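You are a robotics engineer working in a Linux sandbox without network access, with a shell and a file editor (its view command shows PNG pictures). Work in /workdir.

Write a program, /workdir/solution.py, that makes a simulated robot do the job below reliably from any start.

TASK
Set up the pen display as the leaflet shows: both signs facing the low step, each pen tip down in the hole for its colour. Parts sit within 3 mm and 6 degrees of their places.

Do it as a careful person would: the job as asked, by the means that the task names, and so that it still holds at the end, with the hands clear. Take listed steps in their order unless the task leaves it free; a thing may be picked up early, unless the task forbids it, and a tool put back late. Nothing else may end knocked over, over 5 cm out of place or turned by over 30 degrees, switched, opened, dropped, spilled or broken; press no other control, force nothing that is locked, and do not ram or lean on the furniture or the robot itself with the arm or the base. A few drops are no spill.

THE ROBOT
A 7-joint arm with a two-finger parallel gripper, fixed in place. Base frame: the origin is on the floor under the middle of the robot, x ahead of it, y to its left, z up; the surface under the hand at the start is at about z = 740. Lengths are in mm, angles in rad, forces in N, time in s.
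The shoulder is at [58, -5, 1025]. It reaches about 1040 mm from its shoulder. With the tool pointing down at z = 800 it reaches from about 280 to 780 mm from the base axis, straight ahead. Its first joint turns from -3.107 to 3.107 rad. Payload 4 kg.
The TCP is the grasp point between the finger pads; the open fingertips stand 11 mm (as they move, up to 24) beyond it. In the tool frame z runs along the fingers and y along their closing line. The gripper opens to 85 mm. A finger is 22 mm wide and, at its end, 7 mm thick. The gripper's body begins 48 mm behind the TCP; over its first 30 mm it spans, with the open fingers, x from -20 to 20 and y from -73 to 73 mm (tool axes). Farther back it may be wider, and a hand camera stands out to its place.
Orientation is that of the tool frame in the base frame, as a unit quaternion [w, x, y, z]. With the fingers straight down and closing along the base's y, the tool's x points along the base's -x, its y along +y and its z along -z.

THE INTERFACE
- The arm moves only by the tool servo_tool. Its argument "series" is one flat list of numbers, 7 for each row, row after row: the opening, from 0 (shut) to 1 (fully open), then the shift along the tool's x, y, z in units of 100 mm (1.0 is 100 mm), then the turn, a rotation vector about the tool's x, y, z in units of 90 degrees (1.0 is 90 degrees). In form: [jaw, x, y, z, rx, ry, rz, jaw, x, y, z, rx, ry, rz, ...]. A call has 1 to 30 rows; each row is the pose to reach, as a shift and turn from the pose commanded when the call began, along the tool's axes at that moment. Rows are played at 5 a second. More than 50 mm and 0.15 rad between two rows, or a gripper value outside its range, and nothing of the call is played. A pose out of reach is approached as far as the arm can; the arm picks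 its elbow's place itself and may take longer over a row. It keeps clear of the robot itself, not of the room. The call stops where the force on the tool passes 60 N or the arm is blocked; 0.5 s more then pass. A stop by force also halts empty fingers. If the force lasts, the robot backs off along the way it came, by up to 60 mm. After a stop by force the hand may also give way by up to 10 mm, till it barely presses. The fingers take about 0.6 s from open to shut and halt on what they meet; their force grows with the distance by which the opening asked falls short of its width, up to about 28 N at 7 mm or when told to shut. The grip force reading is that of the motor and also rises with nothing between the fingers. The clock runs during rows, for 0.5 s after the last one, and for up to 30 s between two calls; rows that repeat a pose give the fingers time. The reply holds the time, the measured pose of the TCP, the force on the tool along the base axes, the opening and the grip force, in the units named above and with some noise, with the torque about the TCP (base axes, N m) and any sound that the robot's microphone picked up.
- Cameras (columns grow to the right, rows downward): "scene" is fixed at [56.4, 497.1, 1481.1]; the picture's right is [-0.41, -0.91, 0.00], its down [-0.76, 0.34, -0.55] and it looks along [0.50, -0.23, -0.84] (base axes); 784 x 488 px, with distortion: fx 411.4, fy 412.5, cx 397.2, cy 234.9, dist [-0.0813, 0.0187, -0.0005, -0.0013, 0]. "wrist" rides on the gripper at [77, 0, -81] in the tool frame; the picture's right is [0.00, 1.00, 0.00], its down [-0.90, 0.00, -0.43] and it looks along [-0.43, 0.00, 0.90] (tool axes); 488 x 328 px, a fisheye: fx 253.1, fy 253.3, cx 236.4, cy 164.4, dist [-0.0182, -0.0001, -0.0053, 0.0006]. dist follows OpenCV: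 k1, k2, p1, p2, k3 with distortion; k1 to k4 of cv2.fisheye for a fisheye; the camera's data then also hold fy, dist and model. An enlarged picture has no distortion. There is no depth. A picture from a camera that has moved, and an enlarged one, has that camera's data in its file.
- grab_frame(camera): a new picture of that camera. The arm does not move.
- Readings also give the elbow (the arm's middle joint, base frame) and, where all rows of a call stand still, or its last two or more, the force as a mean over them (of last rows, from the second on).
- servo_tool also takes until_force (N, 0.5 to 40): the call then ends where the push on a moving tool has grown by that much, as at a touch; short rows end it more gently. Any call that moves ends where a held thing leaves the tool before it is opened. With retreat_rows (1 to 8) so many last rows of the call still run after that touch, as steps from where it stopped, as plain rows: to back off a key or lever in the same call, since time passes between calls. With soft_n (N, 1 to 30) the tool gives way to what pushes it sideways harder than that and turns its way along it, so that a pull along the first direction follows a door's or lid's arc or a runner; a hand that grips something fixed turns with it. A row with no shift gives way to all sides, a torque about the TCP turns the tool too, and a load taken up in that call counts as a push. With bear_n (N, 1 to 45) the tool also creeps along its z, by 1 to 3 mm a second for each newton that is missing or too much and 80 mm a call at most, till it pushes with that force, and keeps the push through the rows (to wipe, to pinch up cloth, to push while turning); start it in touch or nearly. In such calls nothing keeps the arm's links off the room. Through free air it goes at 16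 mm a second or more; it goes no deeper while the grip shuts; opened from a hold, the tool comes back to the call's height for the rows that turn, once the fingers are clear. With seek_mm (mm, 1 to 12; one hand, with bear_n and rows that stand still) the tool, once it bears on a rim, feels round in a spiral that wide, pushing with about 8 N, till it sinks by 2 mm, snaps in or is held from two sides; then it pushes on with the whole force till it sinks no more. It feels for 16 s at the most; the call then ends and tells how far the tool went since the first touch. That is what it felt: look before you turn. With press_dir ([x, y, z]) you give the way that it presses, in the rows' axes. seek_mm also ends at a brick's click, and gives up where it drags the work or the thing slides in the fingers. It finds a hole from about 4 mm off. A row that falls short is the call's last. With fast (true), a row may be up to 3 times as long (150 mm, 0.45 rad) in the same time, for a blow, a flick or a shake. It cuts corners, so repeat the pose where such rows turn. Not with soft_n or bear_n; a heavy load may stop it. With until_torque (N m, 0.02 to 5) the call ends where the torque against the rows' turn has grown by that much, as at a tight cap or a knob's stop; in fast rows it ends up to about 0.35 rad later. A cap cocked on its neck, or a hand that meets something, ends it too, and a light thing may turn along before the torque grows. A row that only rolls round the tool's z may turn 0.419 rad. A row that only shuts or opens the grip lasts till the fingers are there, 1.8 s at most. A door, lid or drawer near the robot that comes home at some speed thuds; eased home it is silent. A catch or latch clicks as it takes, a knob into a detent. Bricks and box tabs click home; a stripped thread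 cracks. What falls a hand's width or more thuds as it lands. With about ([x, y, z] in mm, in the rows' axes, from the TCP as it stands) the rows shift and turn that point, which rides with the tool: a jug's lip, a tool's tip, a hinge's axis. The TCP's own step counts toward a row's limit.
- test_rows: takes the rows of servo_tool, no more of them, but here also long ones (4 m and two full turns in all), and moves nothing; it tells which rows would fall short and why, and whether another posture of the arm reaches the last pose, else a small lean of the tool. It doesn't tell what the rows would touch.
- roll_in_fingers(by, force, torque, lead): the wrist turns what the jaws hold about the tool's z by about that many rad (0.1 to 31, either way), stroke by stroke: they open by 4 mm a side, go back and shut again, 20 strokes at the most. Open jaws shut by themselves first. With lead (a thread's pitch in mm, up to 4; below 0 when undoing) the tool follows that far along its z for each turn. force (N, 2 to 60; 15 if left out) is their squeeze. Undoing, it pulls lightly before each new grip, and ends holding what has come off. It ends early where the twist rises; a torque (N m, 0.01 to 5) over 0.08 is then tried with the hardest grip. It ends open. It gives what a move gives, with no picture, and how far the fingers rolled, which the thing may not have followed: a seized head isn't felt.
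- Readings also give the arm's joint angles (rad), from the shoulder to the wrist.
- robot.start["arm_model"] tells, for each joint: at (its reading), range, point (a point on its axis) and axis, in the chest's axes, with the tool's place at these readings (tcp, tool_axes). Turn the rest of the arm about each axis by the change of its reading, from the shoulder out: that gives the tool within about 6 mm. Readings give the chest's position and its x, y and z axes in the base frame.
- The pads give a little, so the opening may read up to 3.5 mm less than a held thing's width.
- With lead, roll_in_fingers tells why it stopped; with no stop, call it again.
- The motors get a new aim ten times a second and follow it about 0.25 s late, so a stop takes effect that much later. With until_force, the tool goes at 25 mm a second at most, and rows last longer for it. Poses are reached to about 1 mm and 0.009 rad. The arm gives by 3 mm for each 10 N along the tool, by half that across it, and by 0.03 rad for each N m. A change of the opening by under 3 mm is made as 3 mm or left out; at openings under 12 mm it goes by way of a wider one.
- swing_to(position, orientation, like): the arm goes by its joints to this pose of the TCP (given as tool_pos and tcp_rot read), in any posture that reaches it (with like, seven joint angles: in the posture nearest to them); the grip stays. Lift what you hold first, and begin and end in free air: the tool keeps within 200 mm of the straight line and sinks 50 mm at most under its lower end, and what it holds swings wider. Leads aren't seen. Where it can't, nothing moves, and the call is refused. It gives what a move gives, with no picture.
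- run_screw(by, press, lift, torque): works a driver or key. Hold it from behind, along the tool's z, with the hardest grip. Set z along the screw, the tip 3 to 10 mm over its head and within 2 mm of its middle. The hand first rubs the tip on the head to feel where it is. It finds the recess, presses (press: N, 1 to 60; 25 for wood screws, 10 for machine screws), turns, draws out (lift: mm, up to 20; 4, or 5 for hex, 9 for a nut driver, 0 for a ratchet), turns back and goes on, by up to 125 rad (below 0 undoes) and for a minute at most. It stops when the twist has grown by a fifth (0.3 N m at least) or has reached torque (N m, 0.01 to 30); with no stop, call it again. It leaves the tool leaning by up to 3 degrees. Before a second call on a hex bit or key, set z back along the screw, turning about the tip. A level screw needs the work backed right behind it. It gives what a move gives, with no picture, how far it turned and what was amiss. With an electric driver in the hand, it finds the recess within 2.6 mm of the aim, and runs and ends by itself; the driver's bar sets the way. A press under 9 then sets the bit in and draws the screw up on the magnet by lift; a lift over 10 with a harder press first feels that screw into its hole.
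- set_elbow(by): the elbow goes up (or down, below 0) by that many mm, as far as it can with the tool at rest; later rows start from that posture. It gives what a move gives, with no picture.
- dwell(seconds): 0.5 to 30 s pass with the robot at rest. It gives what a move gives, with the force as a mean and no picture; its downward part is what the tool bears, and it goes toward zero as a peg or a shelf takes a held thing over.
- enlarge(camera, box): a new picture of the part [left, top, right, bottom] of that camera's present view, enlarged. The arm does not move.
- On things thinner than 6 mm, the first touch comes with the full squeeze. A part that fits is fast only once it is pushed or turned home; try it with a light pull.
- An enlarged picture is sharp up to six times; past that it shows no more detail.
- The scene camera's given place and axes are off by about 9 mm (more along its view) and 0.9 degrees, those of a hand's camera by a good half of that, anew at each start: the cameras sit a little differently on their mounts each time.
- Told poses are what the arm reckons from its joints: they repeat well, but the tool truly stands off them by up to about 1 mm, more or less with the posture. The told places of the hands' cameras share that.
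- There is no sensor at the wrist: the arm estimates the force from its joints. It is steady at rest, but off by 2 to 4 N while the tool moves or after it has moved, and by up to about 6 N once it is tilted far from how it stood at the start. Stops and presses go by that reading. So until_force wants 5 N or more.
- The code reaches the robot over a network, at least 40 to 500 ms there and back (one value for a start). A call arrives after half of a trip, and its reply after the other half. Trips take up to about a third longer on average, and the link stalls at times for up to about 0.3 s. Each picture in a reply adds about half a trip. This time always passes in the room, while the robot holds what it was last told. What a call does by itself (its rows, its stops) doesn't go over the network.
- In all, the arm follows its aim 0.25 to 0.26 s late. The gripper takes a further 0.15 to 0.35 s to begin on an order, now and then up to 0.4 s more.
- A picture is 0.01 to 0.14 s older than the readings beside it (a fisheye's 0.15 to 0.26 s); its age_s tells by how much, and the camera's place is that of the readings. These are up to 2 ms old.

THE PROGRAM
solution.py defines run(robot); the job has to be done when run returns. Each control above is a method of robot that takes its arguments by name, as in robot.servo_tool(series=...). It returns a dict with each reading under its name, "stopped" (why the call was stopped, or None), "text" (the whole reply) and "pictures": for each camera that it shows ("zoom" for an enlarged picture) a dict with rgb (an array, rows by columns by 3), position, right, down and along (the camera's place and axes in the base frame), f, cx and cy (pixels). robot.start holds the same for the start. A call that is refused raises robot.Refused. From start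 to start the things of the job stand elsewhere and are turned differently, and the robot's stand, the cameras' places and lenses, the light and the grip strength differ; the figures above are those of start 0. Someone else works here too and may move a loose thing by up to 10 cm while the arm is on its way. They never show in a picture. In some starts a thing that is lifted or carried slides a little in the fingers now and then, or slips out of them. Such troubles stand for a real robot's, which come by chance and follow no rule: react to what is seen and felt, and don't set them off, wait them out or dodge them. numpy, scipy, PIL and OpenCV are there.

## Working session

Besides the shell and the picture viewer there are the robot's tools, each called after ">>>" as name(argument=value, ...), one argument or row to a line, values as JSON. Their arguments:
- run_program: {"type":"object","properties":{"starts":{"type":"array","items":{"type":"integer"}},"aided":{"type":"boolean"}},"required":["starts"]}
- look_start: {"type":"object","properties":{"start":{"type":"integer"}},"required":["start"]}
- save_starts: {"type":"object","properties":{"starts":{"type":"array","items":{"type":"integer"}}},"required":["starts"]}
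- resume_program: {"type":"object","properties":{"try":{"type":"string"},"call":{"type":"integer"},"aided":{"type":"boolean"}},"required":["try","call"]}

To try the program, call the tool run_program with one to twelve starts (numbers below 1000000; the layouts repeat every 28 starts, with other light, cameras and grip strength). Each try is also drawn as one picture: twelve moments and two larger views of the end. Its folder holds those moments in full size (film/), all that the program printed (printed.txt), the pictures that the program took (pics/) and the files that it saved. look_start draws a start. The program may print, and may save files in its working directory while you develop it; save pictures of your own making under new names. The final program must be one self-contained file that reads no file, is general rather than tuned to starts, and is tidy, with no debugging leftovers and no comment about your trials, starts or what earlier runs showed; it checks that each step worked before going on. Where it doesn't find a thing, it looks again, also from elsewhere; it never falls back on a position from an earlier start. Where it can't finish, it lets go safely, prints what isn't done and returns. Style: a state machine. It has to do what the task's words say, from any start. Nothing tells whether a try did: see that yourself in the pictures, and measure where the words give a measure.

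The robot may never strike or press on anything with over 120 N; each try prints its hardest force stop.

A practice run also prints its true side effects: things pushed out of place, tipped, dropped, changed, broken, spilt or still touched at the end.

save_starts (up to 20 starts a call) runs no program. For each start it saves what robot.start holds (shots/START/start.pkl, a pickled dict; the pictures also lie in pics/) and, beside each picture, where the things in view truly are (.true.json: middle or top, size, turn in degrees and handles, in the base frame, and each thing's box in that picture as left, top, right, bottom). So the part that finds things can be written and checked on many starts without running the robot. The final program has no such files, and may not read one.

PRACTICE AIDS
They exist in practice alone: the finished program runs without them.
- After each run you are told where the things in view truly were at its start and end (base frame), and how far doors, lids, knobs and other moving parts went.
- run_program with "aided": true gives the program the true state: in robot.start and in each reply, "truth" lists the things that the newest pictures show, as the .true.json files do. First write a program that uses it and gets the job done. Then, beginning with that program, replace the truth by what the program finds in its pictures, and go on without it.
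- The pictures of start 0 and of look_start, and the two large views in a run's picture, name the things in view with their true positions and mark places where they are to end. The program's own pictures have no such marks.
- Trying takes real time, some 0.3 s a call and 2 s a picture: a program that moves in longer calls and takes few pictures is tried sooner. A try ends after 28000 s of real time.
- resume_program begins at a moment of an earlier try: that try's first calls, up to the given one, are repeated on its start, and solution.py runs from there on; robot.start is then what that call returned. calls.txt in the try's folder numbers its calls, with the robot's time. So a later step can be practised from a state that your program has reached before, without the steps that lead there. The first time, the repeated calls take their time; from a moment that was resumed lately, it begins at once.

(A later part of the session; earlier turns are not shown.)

```bash
cd /workdir/dev && cat p4_world.py
```

```text
# ---------------------------------------------------------------- the things on the table

class Thing:
    """Something with a shape. Its pose is local, in the frame of the holder that it rests on, if it has one."""

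    def __init__(self, name, shape):
        self.name, self.shape, self.holder, self.local = name, shape, None, None

    @property
    def known(self):
        return self.local is not None and (self.holder is None or self.holder.known)

    @property
    def T(self):
        return self.local if self.holder is None else self.holder.T @ self.local

    @property
    def centre(self):
        return apply(self.T, self.shape.middle)

    def set(self, T):
        self.local = T if self.holder is None else inv(self.holder.T) @ T


class Holder(Thing):
    """The base or a board: it lies level on the table, with its top at this height.

    A fit with less than least_share of its edges suggests that it has been moved."""

    def __init__(self, name, shape, outline, height):
        super().__init__(name, shape)
        self.outline, self.height, self.least_share = outline, height, 0.62

    def set(self, T):
        self.local = flat(T[0, 3], T[1, 3], np.clip(T[2, 3], self.height - 1.5, self.height + 1.5), yaw_of(T))


class Seat:
    """A place for a part on a holder.

    Heights count from the seated part: it first touches at sink and is surely in below caught. The hand aims
    for drop, with the part's top tipped toward the front by tilt."""

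    def __init__(self, holder, local, sink=0.0, caught=4.0, drop=-1.5, tilt=0.0):
        self.holder, self.local = holder, local
        self.sink, self.caught, self.drop, self.tilt = sink, caught, drop, tilt

    @property
    def T(self):
        return self.holder.T @ self.local


class Part(Thing):
    """A piece of the display, due at this step. seat is its seat on the base, place the one that it now sits in."""

    def __init__(self, name, step, kind, place, seat, hue=None):
        super().__init__(name, kind.shape)
        self.step, self.kind, self.seat, self.hue = step, kind, seat, hue
        self.place = self.last_pose = None
        self.troubles, self.drags, self.failed_grasps = 0, 0, []
        if place:
            self.sit(place, place.local)

    @property
    def done(self):
        return self.place is self.seat

    def sit(self, place, local):
        self.place, self.holder, self.local = place, place.holder, local

    def rest_on(self, holder, T):
        self.place, self.holder = None, holder
        self.set(T)

    def lose(self):
        if self.known:
            self.last_pose = self.T
        self.place = self.holder = self.local = None


class Grasp:
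    """The tool's pose in the part's frame, the part's width there and the gaps for taking it and for letting go.

    For a shallow grasp the fingertips must be right down on what the part lies on."""

    def __init__(self, T, widths, cost=0.0, shallow=False):
        self.T, self.widths, self.cost, self.shallow = T, widths, cost, shallow
        self.width, self.opening, self.parting = widths


class Kind:
    """How a sort of part is handled.

    play is the doubt about it in its seat; spins are the turns about its upright axis that leave it the same;
    lies are the turns from upright to the ways it can lie; a fit with a share of clear_fit leaves no doubt."""

    def __init__(self, shape, grasps, play, spins, lies, clear_fit=0.78):
        self.shape, self.grasps, self.play, self.spins, self.lies = shape, grasps, play, spins, lies
        self.clear_fit = clear_fit
        self.points = np.vstack([box_points(box) for box in shape.boxes])
        self.balance = np.unique(np.round(self.points / 7), axis=0).mean(0) * 7

    def alike(self, A, B):
        """Whether the part takes up much the same room at both poses."""
        a, b = apply(A, self.points[::9]), apply(B, self.points)
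        return np.linalg.norm(a[:, None] - b, axis=2).min(1).max() < 9

    def miss(self, A, B):
        """How far the part's middle moves from A to B, as a share of what a seat allows, and how far it turns."""
        step = inv(A) @ B
        way = apply(step, self.shape.middle) - self.shape.middle
        if self.shape is PEN:
            return np.linalg.norm(way / (6, 6, 12)), angle_of(step[2, 2])
        return np.linalg.norm(way) / 2.6, apart(A, B)[1]

    def lying(self, lie, x, y, z, yaw=0.0):
        """Its pose when it lies in this way on a surface at height z, with its centre of mass over x, y."""
        T = pose(turn=lie) @ shift(*-self.balance)
        return flat(x, y, z - apply(T, self.shape.points)[:, 2].min(), yaw) @ T

    def upper_face(self, T):
        """A frame on top of the lying part, over its centre of mass, with x along its length and z out of it."""
        along = T[:3, np.argmax(self.shape.high - self.shape.low)]
        up = UP if self.shape is PEN else T[:3, np.argmax(np.abs(T[2, :3]))]
        across = unit(np.cross(up * np.sign(up[2]), along))
        frame = shift(*apply(T, self.balance))
        frame[:3, :3] = np.stack([along, across, np.cross(along, across)], -1)
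        return frame @ shift(0, 0, 5.5 if self.shape is PEN else apply(inv(frame) @ T, self.points)[:, 2].max())


SLANTS = (0.65, 0.92, np.pi / 2, 2.0, 2.25)


def both_ends(x, z, widths, lean=0.0, cost=0.0):
    """Grasps across a long part with the camera toward either end."""
    return [Grasp(flat(0, 0, 0, yaw) @ hand_down((x, 0, z), 0, lean), widths, cost) for yaw in HALF_TURNS]


def lying_grasps(frames, widths, thickness, slants=SLANTS, cost=14):
    """Grasps with the fingertips on a part that lies down; the slanted ones can stand it up.

    In each frame x points up from the lying part and z toward the end that will be on top."""
    grasps, reach = [], finger_reach(widths[0])
    for slant in slants:
        for camera, sign in ((0, 1), (np.pi, -1)):
            hand = hand_down((0, 0, 0), camera, sign * slant) @ shift(0, 0, 6 - reach)
            lowest = apply(hand, [(11, 0, reach), (-11, 0, reach)])[:, 0].min()
            grasps += [Grasp(frame @ shift(0.5 - thickness / 2 - lowest) @ hand, widths, cost, thickness < 8)
                       for frame in frames]
    return grasps


def side_grasps():
    """Best is the grasp over the centre of mass, leaning away from the post; the others need less reach."""
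    places = [(16, 72, 0.4, 0), (16, 72, 0.52, 2)] + [(-22, z, lean, 5 + 10 * lean + (z - 42) / 20)
                                                      for lean in (0, 0.12, 0.24, 0.36, 0.48) for z in (42, 60)]
    return ([Grasp(hand_down((0, y, z), -np.pi / 2, lean), (6, 22, 20), cost) for y, z, lean, cost in places]
            + lying_grasps([flat(0, 57, z, yaw) for z in (112, 160) for yaw in HALF_TURNS], (22, 34, 32), 6))


def rail_grasps():
    """Best is the deep grasp; the others need less room."""
    places = [(-6, 15.8, 45, 0), (-6, 21.5, 46, 3), (-6, 21.5, 42, 4), (-30, 21.5, 42, 6), (30, 21.5, 42, 6)]
    return [grasp for x, z, opening, cost in places
            for grasp in both_ends(x, z, (36, opening, min(opening, 44)), 0, cost)]


def riser_grasps():
    """Best is the deep grasp; the others need less room."""
    return [grasp for z, opening, cost in ((30, 52, 0), (42, 48, 3), (50, 43, 6))
            for grasp in both_ends(-6, z, (36, opening, 44), 0, cost)]


def sign_grasps(height, z, widths):
    """A sign is pinched from above. One that lies is taken by its edges, if need be near an end, beyond the notch."""
    grasps = [grasp for x in (4, 30, 55) for lean in (0, 0.2, -0.2, 0.4, -0.4, 0.6, -0.6)
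              for grasp in both_ends(x, z + 8 * abs(lean), widths, lean, x / 20 + 5 * abs(lean))]
    for along, slants in ((0, SLANTS), (55, SLANTS), (83, SLANTS[:3])):
        frames = [flat(0, 0, height / 2, yaw) @ pose(turn=(0, np.pi / 2, 0)) @ flat(0, 0, along, face)
                  for yaw in HALF_TURNS for face in (np.pi / 2, -np.pi / 2)]
        grasps += lying_grasps(frames, (height, height + 10, height + 8), 4, slants, 14 + along / 12)
    return grasps


def pen_grasps():
    """Best is the grasp along a standing pen; the last ones are for a pen that leans toward its neighbours."""
    return ([Grasp(hand_down((0, 0, 134), yaw), (11, 28, 19)) for yaw in QUARTER_TURNS]
            + lying_grasps([shift(0, 0, z) for z in (30, 60, 90, 122)], (11, 24, 19), 11)
            + [Grasp(hand_down((0, 0, 140), yaw, lean), (11, 21, 19), 9)
               for yaw in QUARTER_TURNS for lean in (0, 0.25, -0.25)])


HALF_TURNS, QUARTER_TURNS, EIGHTH_TURNS = (np.arange(n) * 2 * np.pi / n for n in (2, 4, 8))
UPRIGHT, X_UP, X_DOWN = (0, 0, 0), (0, -np.pi / 2, 0), (0, np.pi / 2, 0)
Y_UP, Y_DOWN = (np.pi / 2, 0, 0), (-np.pi / 2, 0, 0)
SIGN_PLAY = doubt([1.5, 1.5, 0.7], [0.03, 0.003, 0.008])

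SIDES = Kind(SIDE, side_grasps(), doubt([1.5, 1.5, 0.7], [0.004, 0.012, 0.01]), [0], [X_UP, X_DOWN])
RISERS = Kind(RISER, riser_grasps(), doubt([2, 2, 1], [0.01, 0.01, 0.02]), HALF_TURNS, [UPRIGHT], 0.65)
RAILS = Kind(RAIL, rail_grasps(), doubt([2, 2, 0.7], [0.005, 0.005, 0.02]), HALF_TURNS, [UPRIGHT])
PRICES = Kind(PRICE, sign_grasps(32, 36, (4, 20, 8)), SIGN_PLAY, [0], [Y_UP, Y_DOWN], 0.66)
HEADERS = Kind(HEADER, sign_grasps(50, 41, (4, 20, 18)), SIGN_PLAY, [0], [Y_UP, Y_DOWN], 0.66)
PENS = Kind(PEN, pen_grasps(), doubt([1, 1, 1], [0.02, 0.02, 1e-4], shift(0, 0, 40)), QUARTER_TURNS, [X_UP])
STAND, SIGNS = (SIDES, RISERS, RAILS), (PRICES, HEADERS)

SIDE_HUE, RISER_HUE, PRICE_HUE = 39, 182, 51

# The leaflet's pens, back row first, with their hue in degrees and their seats.
PEN_SEATS = [("green", 147, (-40, 24, 25.5)), ("blue", 220, (0, 24, 25.5)), ("purple", 263, (40, 24, 25.5)),
             ("red", 354, (-40, -22, -6.5)), ("gold", 39, (0, -22, -6.5)), ("pink", 330, (40, -22, -6.5))]


class World:
    """What is known of the table's things. The parts are listed in the leaflet's order.

    rests are the boards' seats for each kind; at spots a part can be laid down or stood on end for a new grasp."""

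    def __init__(self, hand):
        self.hand = hand
        base = self.base = Holder("base", BASE, BASE, TABLE_Z + 24)
        parts_board = self.parts_board = Holder("parts board", PARTS_BOARD, BOARD, TABLE_Z + 18)
        pen_board = self.pen_board = Holder("pen board", PEN_BOARD, BOARD, TABLE_Z + 18)
        self.holders = [base, pen_board, parts_board]
        side_slots = [Seat(parts_board, shift(x, 55, 0), 14) for x in (0, -75)]
        rail_rests = [Seat(parts_board, shift(0, y, 8), 2) for y in (-109, -52)]
        sign_slots = [Seat(pen_board, shift(0, y, -8), 8, 5.5) for y in (40, 105)]
        sockets = [Seat(pen_board, shift(x, y, 0), 40, 25, drop=2) for y in (-100, -40) for x in (-60, 0, 60)]
        self.rests = {SIDES: side_slots, RISERS: [], RAILS: rail_rests, PRICES: sign_slots, HEADERS: sign_slots,
                      PENS: sockets}
        self.spots = {kind: [] for kind in self.rests}
        for kind, holder, x, y, yaws in ((SIDES, base, -40, 0, EIGHTH_TURNS), (SIDES, base, 40, 0, EIGHTH_TURNS),
                                         (PRICES, parts_board, 0, 62, EIGHTH_TURNS),
                                         (HEADERS, parts_board, 0, 62, EIGHTH_TURNS),
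                                         (PENS, parts_board, 0, 55, QUARTER_TURNS[1::2])):
            self.spots[kind] += [Seat(holder, kind.lying(lie, x, y, 0, yaw)) for lie in kind.lies for yaw in yaws]
        for kind in SIGNS:
            self.spots[kind] += [Seat(parts_board, kind.lying(end, 0, 55, -14, yaw), 14, 8)
                                 for end in (X_UP, X_DOWN) for yaw in QUARTER_TURNS[1::2]]
        self.riser = Part("riser", 2, RISERS, None, Seat(base, shift(0, 24, -6), 6, 2.5), RISER_HUE)
        price_seat = Seat(base, shift(0, -54, 4), 22, 10.5, drop=4, tilt=0.07)
        self.signs = [Part("price sign", 5, PRICES, sign_slots[0], price_seat, PRICE_HUE),
                      Part("header sign", 5, HEADERS, sign_slots[1], Seat(base, shift(0, 57, 164), 26, 9.5))]
        self.pens = [Part(f"{colour} pen", 6, PENS, socket, Seat(base, shift(*at), 63, 36, 2), hue)
                     for (colour, hue, at), socket in zip(PEN_SEATS, sockets)]
        self.parts = [Part("left side", 1, SIDES, side_slots[0], Seat(base, shift(-75, 0, 0), 14), SIDE_HUE),
                      Part("right side", 1, SIDES, side_slots[1], Seat(base, shift(75, 0, 0), 14), SIDE_HUE),
                      self.riser,
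                      Part("low rail", 3, RAILS, rail_rests[0], Seat(base, shift(0, -22, 48), 12)),
                      Part("high rail", 4, RAILS, rail_rests[1], Seat(base, shift(0, 24, 80), 12)),
                      *self.signs, *self.pens]

    def free(self, seats):
        return [seat for seat in seats if all(part.place is not seat for part in self.parts)]

    def seats_for(self, part):
        """The free seats on the boards and the base that the part would fit."""
        return self.free(self.rests[part.kind] + [other.seat for other in self.parts if other.kind is part.kind])

    def stopovers(self, part):
        """The rests and spots that have room for the part."""
        return [seat for seat in self.free(self.rests[part.kind]) + self.spots[part.kind]
                if self.gap(apply(seat.T, part.kind.points), part, seat.holder) > 3]

    def dressed(self, holder):
        """The holder with the parts in its seats as one shape, and what else may hide it."""
        load = [part for part in self.parts if part.holder is holder and part.place]
        shape = joined([(holder.shape, (0, 0, 0))] + [(part.shape, part.place.local[:3, 3]) for part in load])
        return shape, self.solids(holder, *load)

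    def standing(self, *left_out):
        return [t for t in self.holders + self.parts if t.known and t not in left_out and t.holder is not self.hand]

    def solids(self, *left_out):
        """What may hide edges in a picture."""
        things = [t for t in self.holders + self.parts if t.known and t not in left_out]
        return [(t.shape.boxes, t.T, -0.3 if t in self.holders else 2.2 if t.shape is PEN else 0.6) for t in things]

    def gap(self, points, *left_out, most=30.0):
        """The points' least distance from the table and the things on it, up to most; below zero inside of one."""
        columns = np.ascontiguousarray(points.T)
        least = min(most, columns[2].min() - TABLE_Z)
        for thing in self.standing(*left_out):
            T, boxes, margin = thing.T, thing.shape.boxes, 1.5 * max(least, 0) + 3
            corners = apply(T, thing.shape.corners)
            near = ((columns > corners.min(0)[:, None] - margin) & (columns < corners.max(0)[:, None] + margin)).all(0)
            if near.any():
                local = apply(inv(T), points[near]).T
                outside = np.maximum(boxes[:, 0, :, None] - local, local - boxes[:, 1, :, None]).max(1)
                least = min(least, outside.min() - 1.6 * (thing.shape is PEN))
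        return least

    def can_be_at(self, part, T):
        """Whether the part can be at T: sunk into a holder only at a seat, and no deeper than that goes."""
        def lowest(T):
            return apply(T, part.kind.points)[:, 2].min()

        seats = self.seats_for(part) + [spot for spot in self.spots[part.kind] if spot.sink]
        leeway = 12 if part.kind is PENS else 5
        return (any(apart(seat.T, T)[0] < 35 and seat.T[:3, 2] @ T[:3, 2] > 0.7 and lowest(T) > lowest(seat.T) - leeway
                    for seat in seats) or self.gap(apply(T, part.kind.points), *self.parts) > -3.5)

    def rested(self, part, T):
        """T made level and set onto the table or a holder, if the part is so near to lying there."""
        points = part.kind.points
        for lie in part.kind.lies:
            up = T[:3, :3] @ pose(turn=lie)[2, :3]
            if up[2] > np.cos(0.045):
                level = turn_about(apply(T, part.kind.balance), np.cross(up, UP)) @ T
                clearance = self.gap(apply(level, points) + 6 * UP, *self.parts) - 6 - 1.65 * (part.kind is PENS)
                if abs(clearance) < 4:
                    return shift(0, 0, -clearance) @ level
        return T

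    def fallen(self, part, T):
        """Where the part would meet something if it fell from T without turning."""
        points = apply(T, part.kind.points)
        return shift(0, 0, -next(h for h in range(0, 1500, 2) if self.gap(points - h * UP, part) < 1)) @ T

    def lift_to_free(self, part, T):
        """How far the part must rise from T to be free of what it sits in or on."""
        points = apply(T, part.kind.points)
        return 5 + next((h for h in range(6, 76, 2) if self.gap(points + h * UP, part) > 1.5), 76)

    def lift_needed(self, points, margin=25.0):
        """How far the points must rise to pass over everything."""
        lift = TABLE_Z + 75 - points[:, 2].min()
        for thing in self.standing():
            level = flat(*thing.T[:3, 3], yaw_of(thing.T))
            local = apply(inv(level), points)
            corners = apply(inv(level) @ thing.T, thing.shape.corners).reshape(-1, 8, 3)
            for low, high in zip(corners.min(1), corners.max(1)):
                over = ((local[:, :2] > low[:2] - margin) & (local[:, :2] < high[:2] + margin)).all(1)
                if over.any():
                    lift = max(lift, high[2] + 18 - local[over, 2].min())
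        return lift
```

```bash
cd /workdir/dev && cat p5_look.py; cat lg.sh; cat hooks.py; cat resume.txt
```

```text
# ---------------------------------------------------------------- finding things

ROUGH = doubt([5, 5, 8], [0.015, 0.015, 0.05])
ON_TABLE = doubt([2, 2, 0.6], [0.002, 0.002, 0.012])
ASKEW = doubt([4, 4, 4], [0.1, 0.1, 0.06])


def ranked(fits):
    return sorted(fits, key=lambda fit: -fit.share ** 2 * np.sqrt(fit.count))


def find_level(holder, shape, centre, half, views, others, spread):
    """The best fit of a holder, dressed as shape, within half of centre. Its outline fits either way round."""
    def either_way(T, views):
        return [refine(shape, T @ flat(0, 0, 0, flip), views, others, spread) for flip in HALF_TURNS]

    level, yaws = shift(*centre[:2], holder.height), np.arange(0, np.pi, 0.05)
    fits = [fit for view in views for T in sweep(holder.outline, level, view, others, half, yaws, 6)
            for fit in either_way(T, [view])]
    return ranked(either_way(hunt(shape, ranked(fits)[0].T, views, others, spread).T, views))[0]


def fit_steps(T, view, others, tool):
    """A side in the fingers shows only its rim: the edges across it tell how it has slid, the others how it leans."""
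    slides = doubt([3, 0, 5], [0, 0.08, 0], tool)[:, [0, 2, 4]]
    leans = doubt([0.01, 0.6, 0.01], [0.006, 1e-4, 0.006], tool)
    best = best_twists(lambda twists, blur: edge_scores(SIDE_STEPS, T, twists, view, others, blur), slides, 6000, 0.08)
    return hunt(SIDE, T @ untwist(best[0]), [view], others, leans, 300)


def pen_samples(eye):
    """Points on a pen's coloured part, and points just outside of that part's outline as it is seen from eye."""
    heights = np.r_[21.5:32:1.5, 32:128:6, 128:144.5:1]
    axis, radii = heights[:, None] * UP, np.interp(heights, *PEN_COLOURED)[:, None]
    side = unit(np.cross(UP, eye))
    spokes = [np.cos(angle) * side + np.sin(angle) * np.cross(UP, side) for angle in EIGHTH_TURNS]
    inside = np.vstack([axis + k * (radii - 1.2) * side for k in (-1, 0, 1)])
    around = np.vstack([axis + (radii + 1.5) * spoke for spoke in spokes]
                       + [z * UP + r * spoke for z, r in ((18.5, 4), (16.5, 4), (146.5, 1.5)) for spoke in spokes])
    rays = around[:, None] + unit(around - eye)[:, None] * np.arange(-30, 31, 1.5)[:, None]
    covered = np.hypot(rays[..., 0], rays[..., 1]) < np.interp(rays[..., 2], *PEN_COLOURED, left=-1, right=-1) + 0.7
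    return inside, around[~covered.any(1)]


def contrast(view, hue, T, twists, samples, blur):
    """How much more the hue shows at a shape's inner samples than at its outer ones, at each twist from T."""
    inside, outside = (lookup(view.field(blur, hue), scattered(view, T, twists, points)).mean(1) for points in samples)
    return inside - outside


def fit_pen(hue, T, views, others, spread, tries=1500):
    """A pen's glitter blurs its edges, so it is fitted by its colour. The colour's contrast stands for the share."""
    samples = [(view, [points[view.unhidden(apply(T, points), others)]
                       for points in pen_samples(apply(inv(T), view.camera[:3, 3]))]) for view in views]

    def score(twists, blur):
        return sum((contrast(view, hue, T, twists, pair, blur) for view, pair in samples if min(map(len, pair)) >= 12),
                   np.zeros(len(twists))) / len(views)

    best = best_twists(score, spread, tries, 0.01)[:1]
    found = T @ untwist(best[0])
    in_view = sum(view.unhidden(apply(found, np.arange(20.0, 145.0)[:, None] * UP), others).sum() for view in views)
    return Fit(found, np.sqrt(max(score(best, 1.0)[0], 0.0) * 1.2), in_view)


def fit_pen_end(T, view, others, tool):
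    """A pen in the fingers shows little but where its colour ends. Returns the nearest pose that agrees with that."""
    end = 20 * UP + 5.5 * unit(apply(inv(T), view.camera[:3, 3]) * (1, 1, 0))

    def moved(turn, slide):
        return T @ tool @ pose(turn=(0, 0.08 * turn, 0)) @ inv(tool) @ shift(0, 0, -2 * slide)

    def pixels(steps):
        return view.pixels(np.array([apply(moved(*step), end) for step in steps]))

    here, turned, slid = pixels([(0, 0), (0.1, 0), (0, 0.1)])
    steps = np.linspace(-5, 5, 251)[:, None] * unit(np.array([turned - here, slid - here]) @ (slid - here))
    tints = unit(lookup(view.soft, pixels(steps)) + 10) - np.median(unit(view.soft + 10), (0, 1))
    own = np.median(tints[:40], 0)
    agreement = (tints @ own - np.linalg.norm(np.cross(tints, own), axis=1)) / (own @ own)
    last = np.argmax(np.cumsum(np.clip(agreement, -0.3, 0.7) - 0.3))
    clear = view.unhidden(np.array([apply(moved(*steps[k]), end) for k in (0, last, 125)]), others).all()
    log("  pen end", steps[last], clear, own)  #dbg
    return moved(*steps[last]) if clear and 40 < last < 245 else T


def pen_stands(hue, T, views, others):
    """Whether views from different sides all show a pen at T, leaning no more than it can with its tip in the hole."""
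    fits = [fit_pen(hue, T, [view], others, 2 * PENS.play) for view in views]
    together = fit_pen(hue, T, views, others, doubt([1.5, 1.5, 4], [0.08, 0.08, 1e-4], shift(0, 0, 58)), 3000)
    lean = np.linalg.norm(apply(inv(T) @ together.T, PEN.high[2] * UP)[:2])
    log("  stands", [(round(fit.share, 2), fit.count) for fit in fits], round(lean, 1))  #dbg
    return (lean < 10 and sum(fit.good(0.6, 20) for fit in fits) >= 2
            and all(fit.good(0.42, 15) or fit.blind for fit in fits))


def pen_colour(hue, T, views, others):
    """How well the upper end of a pen at T, where it doesn't mirror the light, agrees with the hue."""
    points = apply(T, np.arange(122.0, 145.0, 0.5)[:, None] * UP)
    colours = np.vstack([lookup(view.soft, view.pixels(points[view.unhidden(points, others)])) for view in views])
    return float(likeness(colours, hue).mean()) if len(colours) else 0.0


def hue_patches(view, hue, z, width, others):
    """The larger patches of this hue that are less wide than width, each as points at height z."""
    image, plane = view.top_down(z, view.camera[:2, 3], 560, 2.0)
    mask = cv2.morphologyEx(likeness(image, hue), cv2.MORPH_TOPHAT, np.ones((width // 2, width // 2))) > 0.25
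    mask[mask] = view.unhidden(plane[mask], others)
    count, labels = cv2.connectedComponents(cv2.morphologyEx(mask.astype(np.uint8), cv2.MORPH_CLOSE, np.ones((3, 3))))
    sizes = np.bincount(labels.ravel())
    return [plane[labels == k] for k in sorted(range(1, count), key=lambda k: -sizes[k])[:5] if sizes[k] > 80]


def loosely(part):
    """The doubt about a part that may lean on something."""
    middle = shift(*part.shape.middle)
    return doubt([12, 12, 14], [0.25, 0.25, 1e-4], middle) if part.kind is PENS else doubt([5] * 3, [0.14] * 3, middle)


def fit_near(part, T, views, others, spread, tries=1500):
    if part.kind is PENS:
        return fit_pen(part.hue, T, views, others, spread, tries)
    return hunt(part.shape, T, views, others, spread, tries)


def plate_samples(shape):
    """Points on a flat shape's middle plane: some just within its outline, some just outside of it."""
    normal = np.eye(3)[np.argmin(shape.high - shape.low)]
    out = np.cross(shape.tangents, normal)
    points = np.vstack([shape.points + k * out for k in (-5, 5)])[np.tile(np.linalg.norm(out, axis=1) > 0.5, 2)]
    points -= np.outer(points @ normal, normal)
    within = ((points[:, None] > shape.boxes[:, 0]) & (points[:, None] < shape.boxes[:, 1])).all(2).any(1)
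    return points[within][::5], points[~within][::5]


def silhouette_poses(part, view, middles):
    """Poses, tilted ones too, at which a flat part would cover a patch of its hue that has one of these middles."""
    samples, found = plate_samples(part.shape), []
    spread = doubt([14] * 3, [0.45] * 3, shift(*part.kind.balance))
    for middle, lie, yaw in product(middles, part.kind.lies, EIGHTH_TURNS):
        T = part.kind.lying(lie, *middle[:2], middle[2] - 10, yaw)
        best = best_twists(lambda twists, blur: contrast(view, part.hue, T, twists, samples, blur), spread, 1500)[:1]
        found.append((contrast(view, part.hue, T, best, samples, 1.4)[0], T @ untwist(best[0])))
    return [T for _, T in sorted(found, key=lambda option: -option[0])[:4]]


def unexplained(view, part, world):
    """The view without the other things' edges, which could be taken for the part's."""
    rest = View(view.lens, view.carrier, view.mount, view.width)
    for thing in world.standing(part, *world.pens) if part.kind is not PENS else ():
        points, tangents = visible_edges(thing.shape, thing.T, view, world.solids(part, thing))
        strokes = view.pixels(apply(thing.T, np.stack([points - 2.2 * tangents, points + 2.2 * tangents], 1)))
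        cv2.polylines(rest.valid, list(np.round(strokes).astype(np.int32)), False, 0, 2)
    return rest


def level_poses(part, view, others, areas):
    """Poses in which the view may show the part lying level in one of the areas, each a centre and a half width."""
    poses = [T for centre, half in areas for lie in part.kind.lies for z in TABLE_Z + np.array([0, 22, 54]) for T in
             sweep(part.shape, part.kind.lying(lie, *centre[:2], z), view, others, half, np.arange(0, 6.28, 0.06))]
    return [fit.T for fit in ranked(refine(part.shape, T, [view], others, ASKEW) for T in poses)[:6]]


def in_reach(point):
    return 330 < np.linalg.norm(point[:2]) < 900


def lying_poses(part, view, rest, others):
    """Poses in which the part may lie loose, going by the view's hues and the edges that nothing else explains."""
    kind, eye = part.kind, view.camera[:3, 3]
    patches = hue_patches(view, part.hue, TABLE_Z + 45, 26 if kind is PENS else 110, others) if part.hue else []
    if kind is PENS:
        return [kind.lying(X_UP, *(eye + (patch.mean(0) - eye) * (eye[2] - z - 5) / (eye[2] - patch[0, 2]))[:2], z,
                           main_direction(patch)) for patch in patches for z in (TABLE_Z + 6, TABLE_Z + 45)]
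    middles = [patch.mean(0) for patch in patches if in_reach(patch.mean(0))]
    areas = [(middle, 50) for middle in middles]
    if kind is RISERS:
        return level_poses(part, rest, others, areas)
    return level_poses(part, rest, others, areas + [(eye, 330)]) + silhouette_poses(part, view, middles)


def guess_poses(part, view, world):
    """Fits of a lost part to the view, best first: in a seat, under the place where it was last, or lying loose."""
    others, last, rest = world.solids(part), part.last_pose, unexplained(view, part, world)
    seated = [min((seat.T @ flat(0, 0, 0, spin) for spin in HALF_TURNS), key=lambda T: apart(T, last)[1])
              for seat in world.seats_for(part)]
    fallen = [world.fallen(part, last @ turn_about(part.kind.balance, (pitch, 0, 0))) for pitch in (0, 0.45, -0.45)]
    fits = [fit_near(part, T, [rest], others, loosely(part), 3000)
            for T in seated + [last] + fallen + lying_poses(part, view, rest, others)]
    return ranked(fit for fit in fits if fit.good(0.5) and world.can_be_at(part, fit.T)
                  and in_reach(apply(fit.T, part.shape.middle)))


def loose_fits(part, T, views, others):
    """Fits of the part near T, to close views.

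    A pen or sign may lie either way round, a sign on either face; a sign on end leans one way or the other."""
    def closing_in(T, scales):
        for scale in scales:
            fit = fit_near(part, T, views, others, scale * loosely(part), int(1500 + 4500 * scale))
            T = fit.T
        return fit

    if part.kind is PENS:
        rough = closing_in(T, (1.5, 1, 0.3)).T
        return [closing_in(rough @ turn_about((0, 0, 82.5), (flip, 0, 0)), (0.3, 0.1)) for flip in HALF_TURNS]
    fits = [closing_in(T, (scale, 0.3)) for scale in (1, 0.5)]
    if part.kind in SIGNS and abs(T[2, 0]) > 0.9:
        fits += [closing_in(T @ turn_about((-88 * T[2, 0], 0, 0), (0, 0, lean)), (0.5, 0.3)) for lean in (-0.18, 0.18)]
    if part.kind in SIGNS:
        fits.append(closing_in(ranked(fits)[0].T @ turn_about(part.shape.middle, (0, np.pi, 0)), (0.3, 0.15)))
    for fit in fits:
        if part.kind in SIGNS and not faces_front(part.shape, fit.T, views, others):
            fit.T = fit.T @ flat(0, 0, 0, np.pi)
    return fits


def faces_front(sign, T, views, others):
    """Whether a sign at T has its print on the front. Print makes the brightness of a face vary."""
    x, z = np.meshgrid(np.arange(-65.0, 65.0, 0.7), np.arange(12.0, sign.high[2] - 5, 0.7))
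    votes = 0.0
    for view in views:
        facing = -unit(apply(inv(T), view.camera[:3, 3]) - sign.middle)[1]
        points = apply(T, np.stack([x, np.full_like(x, -2 * np.sign(facing)), z], -1))
        seen = view.unhidden(points.reshape(-1, 3), others).reshape(x.shape)
        grey = lookup(view.soft, view.pixels(points)).mean(2)
        steps = np.abs(grey[:, 3:] - grey[:, :-3])[seen[:, 3:] & seen[:, :-3]]
        if len(steps) > 300:
            log("  print", round(facing, 2), steps.mean() / (grey.mean() + 20))  #dbg
            votes += facing * np.clip(steps.mean() / (grey.mean() + 20) / 0.026 - 1, -1, 1)
    return votes >= 0
#!/bin/bash
# lg.sh run_dir from_pattern [n]
sed -n "/$2/,\$p" /workdir/runs/$1/log.txt | grep -v -E "^  (way|holder|print|elbow|loose|seen)" | sed 's/  */ /g' | cut -c1-${4:-170} | head -${3:-60}
MODE = open("/workdir/dev/mode.txt").read().split() or [""]
START = int(os.getcwd().split("start")[-1])
RNG = np.random.default_rng(START)
FAULTS = {}
if MODE[0] == "faults":
    FAULTS = eval(open("/workdir/dev/faults.txt").read()).get(START, {})
def true_name(p):
    return {"left side": "stepped side", "right side": "stepped side", "riser": "riser block", "low rail": "pen rail", "high rail": "pen rail"}.get(p.name, p.name.replace(" pen", " click pen"))
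def truths(job):
    seen = {}
    for cam in ("scene", "wrist"):
        for t in job.robot.grab_frame(camera=cam).get("truth", []): seen[t["name"], tuple(t["centre"])] = t
    return list(seen.values())
def resume(job):
    return None
def let_slip(job, h, along=0.0):
    arm = job.arm; w = arm.width
    if along:
        goal = job.mover.above(job.hand_for(job.transfer.seat.sink + 8), 15, 25)
        rows = arm.through(job.mover.legs_to(goal)[0]); k = max(1, int(len(rows) * along))
        arm.play(rows[:k]); more = rows[k:k + 3] or [arm.aim]
    else:
        rows = arm.line(shift(0, 0, h) @ arm.aim, 30)
        more = arm.line(shift(0, 0, arm.headroom(arm.aim, h + 60)) @ arm.aim, 20, rows[-1])
        arm.play(rows)
    arm.jaw = (w + 4) / 85
    arm.play([arm.aim] * 2); job.part.lose()
    arm.play(more + more[-1:] * 2)
def hook(job, state):
    log(f"[{job.arm.reply['t']:.0f}]", state.__name__, job.part.name if job.part else "", "J", job.arm.joints.round(1))
    if state.__name__ == "carry" and job.part.name in FAULTS:
        f = FAULTS.pop(job.part.name)
        def slip():
            let_slip(job, *f)
            raise Trouble("injected slip")
        return slip
    if state.__name__ == "choose" and "until" in FAULTS and not [k for k in FAULTS if k != "until"] and all(p.done for p in job.world.parts if p.step <= FAULTS["until"]):
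        return job.park
def verdict(job):
    try:
        seen = truths(job)
        if not seen: return
        b = [t for t in seen if t["name"] == "resin base"][0]
        B = flat(*b["centre"][:2], 764, yaw_of(job.world.base.T)); out = []
        for p in job.world.parts:
            if "until" in FAULTS and p.step > FAULTS["until"]: continue
            want = apply(B @ p.seat.local, p.shape.middle)
            c = [t for t in seen if t["name"] == true_name(p)]
            if not c: out.append(p.name[:5] + "?"); continue
            t = min(c, key=lambda t: np.linalg.norm(t["centre"] - want)); d = np.linalg.norm(t["centre"] - want)
            log("  END", p.name, (inv(B)[:3, :3] @ (t["centre"] - want)).round(1), round(d, 1), t["tilt"])
            if p in job.world.signs and abs(wrap(np.radians(t["yaw"] - b["yaw"]))) > 0.2: out.append(p.name + " BACKWARDS")
            if d > (3.3 if p.kind is PENS else 2.8) or min(t["tilt"], 180 - t["tilt"] if p.kind is RAILS else 999) > 5: out.append(f"{p.name} {d:.1f}mm {t['tilt']}deg")
        print("VERDICT", out or "ok", "t", round(job.arm.reply["t"]))
    except Exception as e:
        print("verdict failed", repr(e))

# ---- saving and restoring the job's state, for resume_program
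def _shared(job, old=False):
    objs = [job.robot, job.arm, job.eyes, job.mover]
    for k in (SIDES, RISERS, RAILS, PRICES, HEADERS, PENS): objs += [k, k.shape] + (k.grasps[:-12] if old and k is PENS else k.grasps)
    return objs + [BASE, PEN_BOARD, PARTS_BOARD, BOARD]
def save_state(job, state):
    ids = {id(o): k for k, o in enumerate(_shared(job))}
    classes = {c: c.__name__ for c in (World, Holder, Part, Seat, Transfer, Grasp)}
    class P(pickle.Pickler):
        def persistent_id(self, o):
            if isinstance(o, type) and o in classes: return classes[o]
            return ids.get(id(o))
    d = {k: getattr(job, k) for k in ("world", "part", "transfer", "origin", "attempts", "troubles", "surveyed")}
    os.makedirs("states", exist_ok=True)
    with open(f"states/{job.arm.reply['t']:07.1f}_{state.__name__}.pkl", "wb") as f:
        P(f).dump((d, job.eyes.mount, job.eyes.told_mount, job.arm.jaw, job.arm.aim, (state.__name__, job.eyes.white)))
def load_state(job, file):
    objs = _shared(job, int(file.split("/runs/")[1][:3]) <= 49)
    class U(pickle.Unpickler):
        def persistent_load(self, k): return globals()[k] if isinstance(k, str) else objs[k]
    d, job.eyes.mount, job.eyes.told_mount, job.arm.jaw, job.arm.aim, name = U(open(file, "rb")).load()
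    name, job.eyes.white = name if isinstance(name, tuple) else (name, np.ones(3))
    job.__dict__.update(d); job.mover.world = job.world
    for h in job.world.holders: h.__dict__.setdefault("least_share", 0.62)
    for p in job.world.parts: p.__dict__.setdefault("failed_grasps", []); p.__dict__.setdefault("drags", 0)
    return getattr(job, name)
def resume(job):
    files = [f for f in open("/workdir/dev/resume.txt").read().split() if f"start{START}/" in f]
    if job.robot.start["t"] > 0.5: return load_state(job, min(files, key=lambda f: abs(float(os.path.basename(f).split("_")[0]) - job.robot.start["t"])))
_hook = hook
def hook(job, state):
    if state.__name__ in ("choose", "survey", "search", "locate", "take", "insert"): save_state(job, state)
    return _hook(job, state)
def run(robot):
    if robot.start["t"] > 0.5 and "wrist" not in robot.start.get("pictures", {}):
        robot.start["pictures"] = robot.grab_frame(camera="wrist")["pictures"]
    Job(robot).run()
/workdir/runs/046_start234/states/00746.1_choose.pkl
/workdir/runs/046_start234/states/00731.9_insert.pkl
/workdir/runs/046_start237/states/00430.7_insert.pkl
```

```bash
cd /workdir/dev && ./lg.sh 051_start250 "take price sign" 150 200
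```

```text
[413] take price sign J [ 0.3 0.8 0.1 0.9 -0.1 1.4 -1.1]
 grip 4.1 [-0.1 -1.8 0.4] [ 0.175 0.391 0.281 0.004 -0.003 -0.001]
 lifted [ 1. -2.3 -2.2]
[424] carry price sign J [ 0.3 1. 0.1 1.1 -0.1 1.1 -1.1]
 part [-4.39 -0.636 0. -0. 0. -0.001] 0.84 84
[441] insert price sign J [ 0.3 0.7 -0.3 1.7 0.2 0.8 0.1]
 felt 10.239945258619628 [ 0. -2.3 1.9] stopped in row 12: the force o
 work down 0 10.139945258619605 [-2.3 -3.6 12.8] None
 work down 1 9.734359011580068 [-2.5 -5.8 23.8] None
 work down -1 9.420493110243797 [-3. -6. 34.2] None
 down [ 1.622 0.101 9.462 0.068 -0.01 0.002] [-6.382 -2.065 34.2 ]
 part [ 3.589 0.083 0. -0.001 0. 0.001] 0.75 75
[454] release price sign J [ 0.3 0.7 -0.3 1.7 0.2 0.8 0.1]
[461] check price sign J [ 0.1 0.7 -0.4 1.6 0.1 0.9 0.3]
 part [ 1.232 3.045 0.223 -0.013 -0. 0.001] 0.57 247
 part [ 5.133 0.613 9.835 -0. 0.001 0.002] 0.94 495
 settle [ 5.133 0.613 9.835 -0. 0.001 0.002] 4.28
[479] locate price sign J [ 0.5 0.4 -0. 1.6 0. 1.1 -1.4]
 examine [454.985 243.968 777.257 -0.006 -0.003 0.794] 0.94 456 True -0.7
 examine [454.975 243.974 777.27 -0.005 -0.003 0.794] 0.94 457 True -0.6
 examine [454.916 244.179 809.318 -1.215 2.894 -0.009] 0.84 413 True -0.5
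 settle [ 4.953 0.313 9.42 -0.006 -0.001 0.002] 4.09
[491] choose price sign J [ 0.1 0.5 -0.8 1.5 0.4 1.3 1.5]
[491] approach header sign J [ 0.1 0.5 -0.8 1.5 0.4 1.3 1.5]
 plan base [ 0. 57. 164. 0. 0. 0.] grasp [ 4. 0. 41. 3.142 0. 0. ] 3.2
 part [-0.019 -0.198 0.093 0. -0. 0. ] 0.99 105
[508] take header sign J [ 0.4 1.1 0. 0.7 -0. 1.4 -1.2]
 grip 4.1 [-0.3 -1.9 0.3] [ 0.722 0.273 -0.424 0. 0.006 0.002]
 lifted [-1.9 -3. -2.6]
[518] carry header sign J [ 0.4 1.1 0. 0.7 -0. 1.3 -1.2]
 part [-1.027 -0.075 -0. -0.002 0. 0.001] 0.79 79
[533] insert header sign J [ 0.5 0.4 -0.4 1.5 0.1 1.2 -0.1]
 felt 6.321114188543902 [-0.9 -0.7 1.4] stopped in row 15: the force o
 down [-0.517 0.514 6.323 0.006 0.009 -0.001] [-1.13 0.149 1.4 ]
 part [-0.19 -0.354 -0. -0.002 0. -0. ] 0.72 69
[540] insert header sign J [ 0.5 0.4 -0.4 1.6 0.2 1.2 -0.1]
 felt 6.464056332837799 [-0.4 -1.8 1.5] stopped in row 15: the force o
 down [-0.486 0.972 6.464 -0.001 0. 0.004] [-1.564 -0.977 1.5 ]
 part [-0.072 0.067 -0. 0. 0. -0.001] 0.72 69
[550] insert header sign J [ 0.5 0.4 -0.4 1.6 0.2 1.2 -0.1]
 felt 6.351381222245095 [ 0.6 -1. 2.3] stopped in row 15: the force o
 down [-1.161 0.161 6.352 -0.003 0.005 0.002] [-0.294 -1.128 2.3 ]
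 part [ 0.064 0.043 -0. 0. 0. -0. ] 0.72 69
[561] insert header sign J [ 0.5 0.4 -0.4 1.6 0.2 1.2 -0.1]
 felt 5.7044977218698705 [ 0.1 -1.8 2.9] stopped in row 16: the force o
 down [ 0.182 0.428 5.708 0.006 0.015 -0. ] [-1.215 -1.331 2.9 ]
 part [-0.38 -0.1 0. -0.001 0. 0. ] 0.77 74
[571] release header sign J [ 0.5 0.4 -0.4 1.6 0.2 1.2 -0.1]
[577] check header sign J [ 0.5 0.4 -0.4 1.4 0.1 1.4 -0.1]
 part [ 0.667 0.335 0.433 -0.001 0. 0.004] 0.86 418
 settle [ 0.667 0.335 0.433 -0.001 0. 0.004] 0.34
[590] choose header sign J [ 0.8 0.3 -0.1 1.2 0. 1.6 -1.6]
[590] drag price sign J [ 0.8 0.3 -0.1 1.2 0. 1.6 -1.6]
 drag [456.547 242.39 832.848 2.846 -1.164 0.223] [ 32.102 -31.534 0.269]
[614] locate price sign J [ 0.6 0.6 0. 1.7 0.2 0.8 -1.5]
 examine [486.289 223.553 778.069 0.175 -0.209 -2.415] 0.51 279 True 6.9
 examine [483.389 215.979 779.946 0.238 0.063 0.787] 0.46 251 True 13.2
 examine [480.434 226.977 810.248 2.789 1.041 0.193] 0.5 283 True 8.5
[628] search price sign J [-0. 0.6 -0.8 1.5 0.4 1.3 1.6]
 guesses [([649.9, 191.1, 750.2, 0.0, -0.1, 2.3], 0.94, 187), ([451.8, 239.5, 768.1, -0.1, -0.1, 0.8], 0.87, 186), ([756.8, 442.9, 744.7, 1.7, -0.6, -0.6], 0.83, 183), ([404.8, 101.1, 799.1, 0.8, 1.9,
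 examine [653.29 188.15 735.356 0.09 -0.046 -0.864] 0.56 193 False -9.0
 examine [650.837 189.793 746.816 0.089 -0.235 -0.888] 0.54 207 False -9.3
 examine [650.928 186.122 767.169 -2.767 1.276 -0.074] 0.56 213 False -9.0
 examine [455.148 244.094 778.197 -0.002 0. 0.794] 0.94 438 True -0.0
 examine [451.501 242.957 771.451 0.113 0.044 0.793] 0.81 328 True -0.8
 examine [455.372 244.378 810.291 -1.214 2.897 -0.005] 0.81 391 True 0.1
 settle [ 4.741 0.092 10.062 -0.001 0.001 0.001] 4.28
[694] choose price sign J [ 0. 0.6 -0.9 1.5 0.4 1.2 1.4]
[694] drag price sign J [ 0. 0.6 -0.9 1.5 0.4 1.2 1.4]
 drag [460.48 243.886 833.762 2.847 -1.165 0.215] [ 0.511 -59.998 0.102]
[728] locate price sign J [ 0.6 0.5 0. 1.9 0.2 0.7 -1.4]
 examine [457.246 195.502 772.144 0.442 -0.135 -2.376] 0.49 255 True 1.3
 examine [450.891 184.098 776.317 0.175 0.108 0.796] 0.37 195 True 10.2
 examine [445.946 194.927 802.789 2.794 1.07 0.5 ] 0.47 263 True 0.7
[743] search price sign J [-0.1 0.5 -0.7 1.6 0.3 1.2 1.6]
 guesses [([452.5, 240.2, 767.9, -0.1, -0.1, 0.8], 0.89, 191), ([650.8, 190.0, 750.5, -0.1, -0.2, 2.3], 0.89, 174), ([395.4, 23.4, 798.1, -1.6, 0.7, -0.6], 0.78, 167), ([158.5, 310.8, 743.6, -1.6, 0.7
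 examine [454.67 244.263 777.047 0.012 0.001 0.794] 0.91 387 True -1.4
 examine [452.688 242.254 777.08 0.013 -0.001 0.794] 0.82 344 True -1.1
 examine [454.873 244.021 809.693 -1.214 2.896 0.003] 0.82 363 True -0.6
 settle [ 4.526 0.552 8.912 0.011 -0.003 0.001] 3.84
[792] choose price sign J [ 0.6 0.4 0. 1.6 -0. 1.2 -1.3]
[792] drag price sign J [ 0.6 0.4 0. 1.6 -0. 1.2 -1.3]
 drag [456.873 234.839 832.507 2.855 -1.169 0.201] [56.095 57.038 0.251]
[822] locate price sign J [ 0.7 0.7 0.1 1.5 0.1 0.9 -1.5]
 examine [512.498 300.778 779.124 0.055 -0.129 0.73 ] 0.75 368 True -0.4
 examine [510.834 299.293 778.793 0.055 -0.128 0.73 ] 0.72 351 True -0.7
 examine [509.487 297.854 810.845 -1.077 2.815 0.082] 0.69 356 True -0.4
[836] choose price sign J [ 0.2 0.7 -0.7 1.2 0.5 1.4 1.5]
[836] approach price sign J [ 0.2 0.7 -0.7 1.2 0.5 1.4 1.5]
 plan base [ 0. -54. 4. 0. 0. 0.] grasp [30. 0. 36. 3.142 0. 0. ] 7.4
 part [ 0.144 -1.013 -0.006 -0.011 0. 0.002] 0.84 169
[845] take price sign J [ 0.4 0.6 -0.3 1.3 0.2 1.1 0. ]
 grip 4.1 [-2. 0.2 0.7] [-0.426 -0.843 -0.184 0.002 0.006 0.003]
 rock? [ 0.4 -3.6 -1.6]
 rock? [ 0.4 -3.6 -1.6]
 rock? [ 0.4 -3.6 -1.6]
 rock? [ 0.4 -3.6 -1.6]
 lifted [-0.5 -0.6 -1.2]
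[858] carry price sign J [ 0.4 0.7 -0.3 1.5 0.2 0.8 -0. ]
 part [ 0.205 -0.451 0. -0. 0. -0.001] 0.59 48
[873] insert price sign J [ 0.3 0.7 -0.3 1.6 0.2 0.9 0.1]
 felt 15.174738722137363 [-1. -0.7 -1. ] stopped in row 9: the force on
 down [-0.164 0.576 15.213 0.066 0.008 0.001] [-1.2 0.222 -1. ]
 part [-2.776 -0.488 0. -0. -0. -0.002] 0.45 35
[879] insert price sign J [ 0.3 0.7 -0.3 1.6 0.2 0.8 0.1]
 felt 14.600341159710638 [-0.1 -0.5 1.2] stopped in row 9: the force on
 work down 0 7.577826605009591 [-1.2 -0.7 8.5] None
 work down 1 3.9516483746053837 [ 0.5 -0.3 8.4] None
 down [ 0.655 1.024 3.998 0.073 -0.001 -0.001] [ 0.136 -0.567 8.4 ]
 part [-4.116 -0.388 0. -0.001 -0. -0.001] 0.55 41
[893] release price sign J [ 0.3 0.7 -0.3 1.7 0.2 0.8 0.1]
[899] check price sign J [ 0.1 0.7 -0.4 1.6 0.1 1. 0.3]
 part [-0.318 -0.647 0.314 0.028 0. 0.004] 0.45 204
 part [-1.225 -1.113 2.525 0.002 0.102 -0.016] 0.76 386
 settle [-1.225 -1.113 2.525 0.002 0.102 -0.016] 1.05
[916] locate price sign J [ 0.5 0.4 -0. 1.6 0. 1.1 -1.4]
 examine [451.517 238.629 770.985 -0.044 0.098 0.777] 0.83 371 True -2.9
 examine [451.499 238.619 770.97 -0.043 0.098 0.777] 0.83 372 True -2.9
 examine [453.515 240.741 802.837 1.155 -2.819 0.062] 0.81 376 True -2.3
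 settle [-1.248 -1.317 3.023 -0.002 0.105 -0.016] 1.25
[929] choose price sign J [ 0.1 0.5 -0.8 1.5 0.4 1.2 1.5]
[929] drag price sign J [ 0.1 0.5 -0.8 1.5 0.4 1.2 1.5]
 drag [460.869 242.406 825.868 2.755 -1.141 0.15 ] [ -0.295 -59.826 4.558]
[958] locate price sign J [ 0.6 0.6 0.1 1.8 0.1 0.9 -1.4]
 examine [450.787 189.095 772.483 0.311 -0.225 -2.401] 0.44 239 True 1.6
 examine [453.173 179.355 774.679 -0.064 0.085 0.782] 0.3 152 True 8.3
 examine [442.607 191.945 802.007 2.767 1.038 0.336] 0.46 260 True 1.5
[972] search price sign J [ 0. 0.4 -0.6 1.6 0.2 1.2 1.7]
 guesses [([650.9, 191.2, 749.9, -0.1, -0.2, 2.3], 0.94, 193), ([755.5, 441.5, 740.6, -0.7, -1.8, 1.8], 0.75, 139), ([755.5, 441.8, 740.4, 1.5, -0.6, -0.6], 0.74, 137), ([407.2, 69.8, 797.7, -1.6, 0.7
 examine [650.62 192.996 746.939 0.226 -0.091 -0.859] 0.51 186 True -8.9
 examine [653.877 190.533 747.49 -0.394 -0.179 2.22 ] 0.56 213 False -13.8
 examine [642.838 191.07 777.284 -2.669 1.283 -0.482] 0.52 203 False -13.7
 examine [756.054 438.26 736.58 -0.634 -1.588 1.922] 0.68 393 False -6.0
 examine [755.956 438.473 737.087 -0.639 -1.606 1.91 ] 0.68 393 False -5.4
 examine [735.145 414.736 742.574 -1.669 0.653 -0.548] 0.65 380 False -5.9
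 guesses [([434.8, 84.6, 741.5, 1.4, -0.6, -0.6], 0.96, 149), ([434.7, 84.4, 741.1, -0.7, -1.7, 1.8], 0.96, 149), ([434.8, 84.6, 741.4, -0.7, -1.7, 1.8], 0.95, 148), ([434.7, 84.3, 741.0, 1.4, -0.6, -
 examine [432.457 82.419 737.505 1.348 -0.559 -0.637] 0.51 292 False -5.0
 examine [432.253 82.625 738.173 1.392 -0.584 -0.622] 0.47 271 False -5.0
 examine [410.211 59.971 742.204 0.783 1.912 1.644] 0.53 300 False -4.7
 guesses [([441.3, 181.1, 796.8, -1.6, -0.6, 0.6], 0.66, 154), ([441.3, 181.4, 797.6, -1.6, -0.6, 0.6], 0.65, 152), ([442.2, 172.0, 763.9, 0.7, -1.8, -1.8], 0.62, 113)]
 examine [444.249 177.859 794.01 0.695 -2. -1.518] 0.46 218 True -0.9
 examine [443.065 176.455 793.034 0.678 -1.963 -1.553] 0.49 272 True -1.4
 examine [420.986 198.794 786.917 1.269 0.595 0.556] 0.5 271 True -1.5
 examine [443.495 175.41 757.902 0.49 -1.751 -1.692] 0.44 176 False -11.9
 examine [443.52 173.668 763.031 0.603 -1.801 -1.735] 0.41 173 False -10.8
 examine [421.99 199.035 758.975 1.455 0.732 0.418] 0.41 159 False -11.6
 guesses [([476.5, -218.1, 742.9, -1.6, 0.6, -0.6], 0.82, 159), ([483.3, -218.2, 764.7, -1.5, 0.6, -0.6], 0.83, 153), ([464.2, -200.2, 763.0, -1.6, 0.5, -0.6], 0.71, 155), ([503.7, -61.2, 762.4, 0.7, 
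 examine [ 479.577 -222.225 735.112 0.678 1.622 1.869] 0.65 384 False -7.8
 examine [ 475.745 -218.484 739.933 0.804 1.916 1.653] 0.63 368 False -8.6
 examine [ 502.064 -199.878 739.507 1.626 -0.659 -0.584] 0.65 379 False -8.2
```

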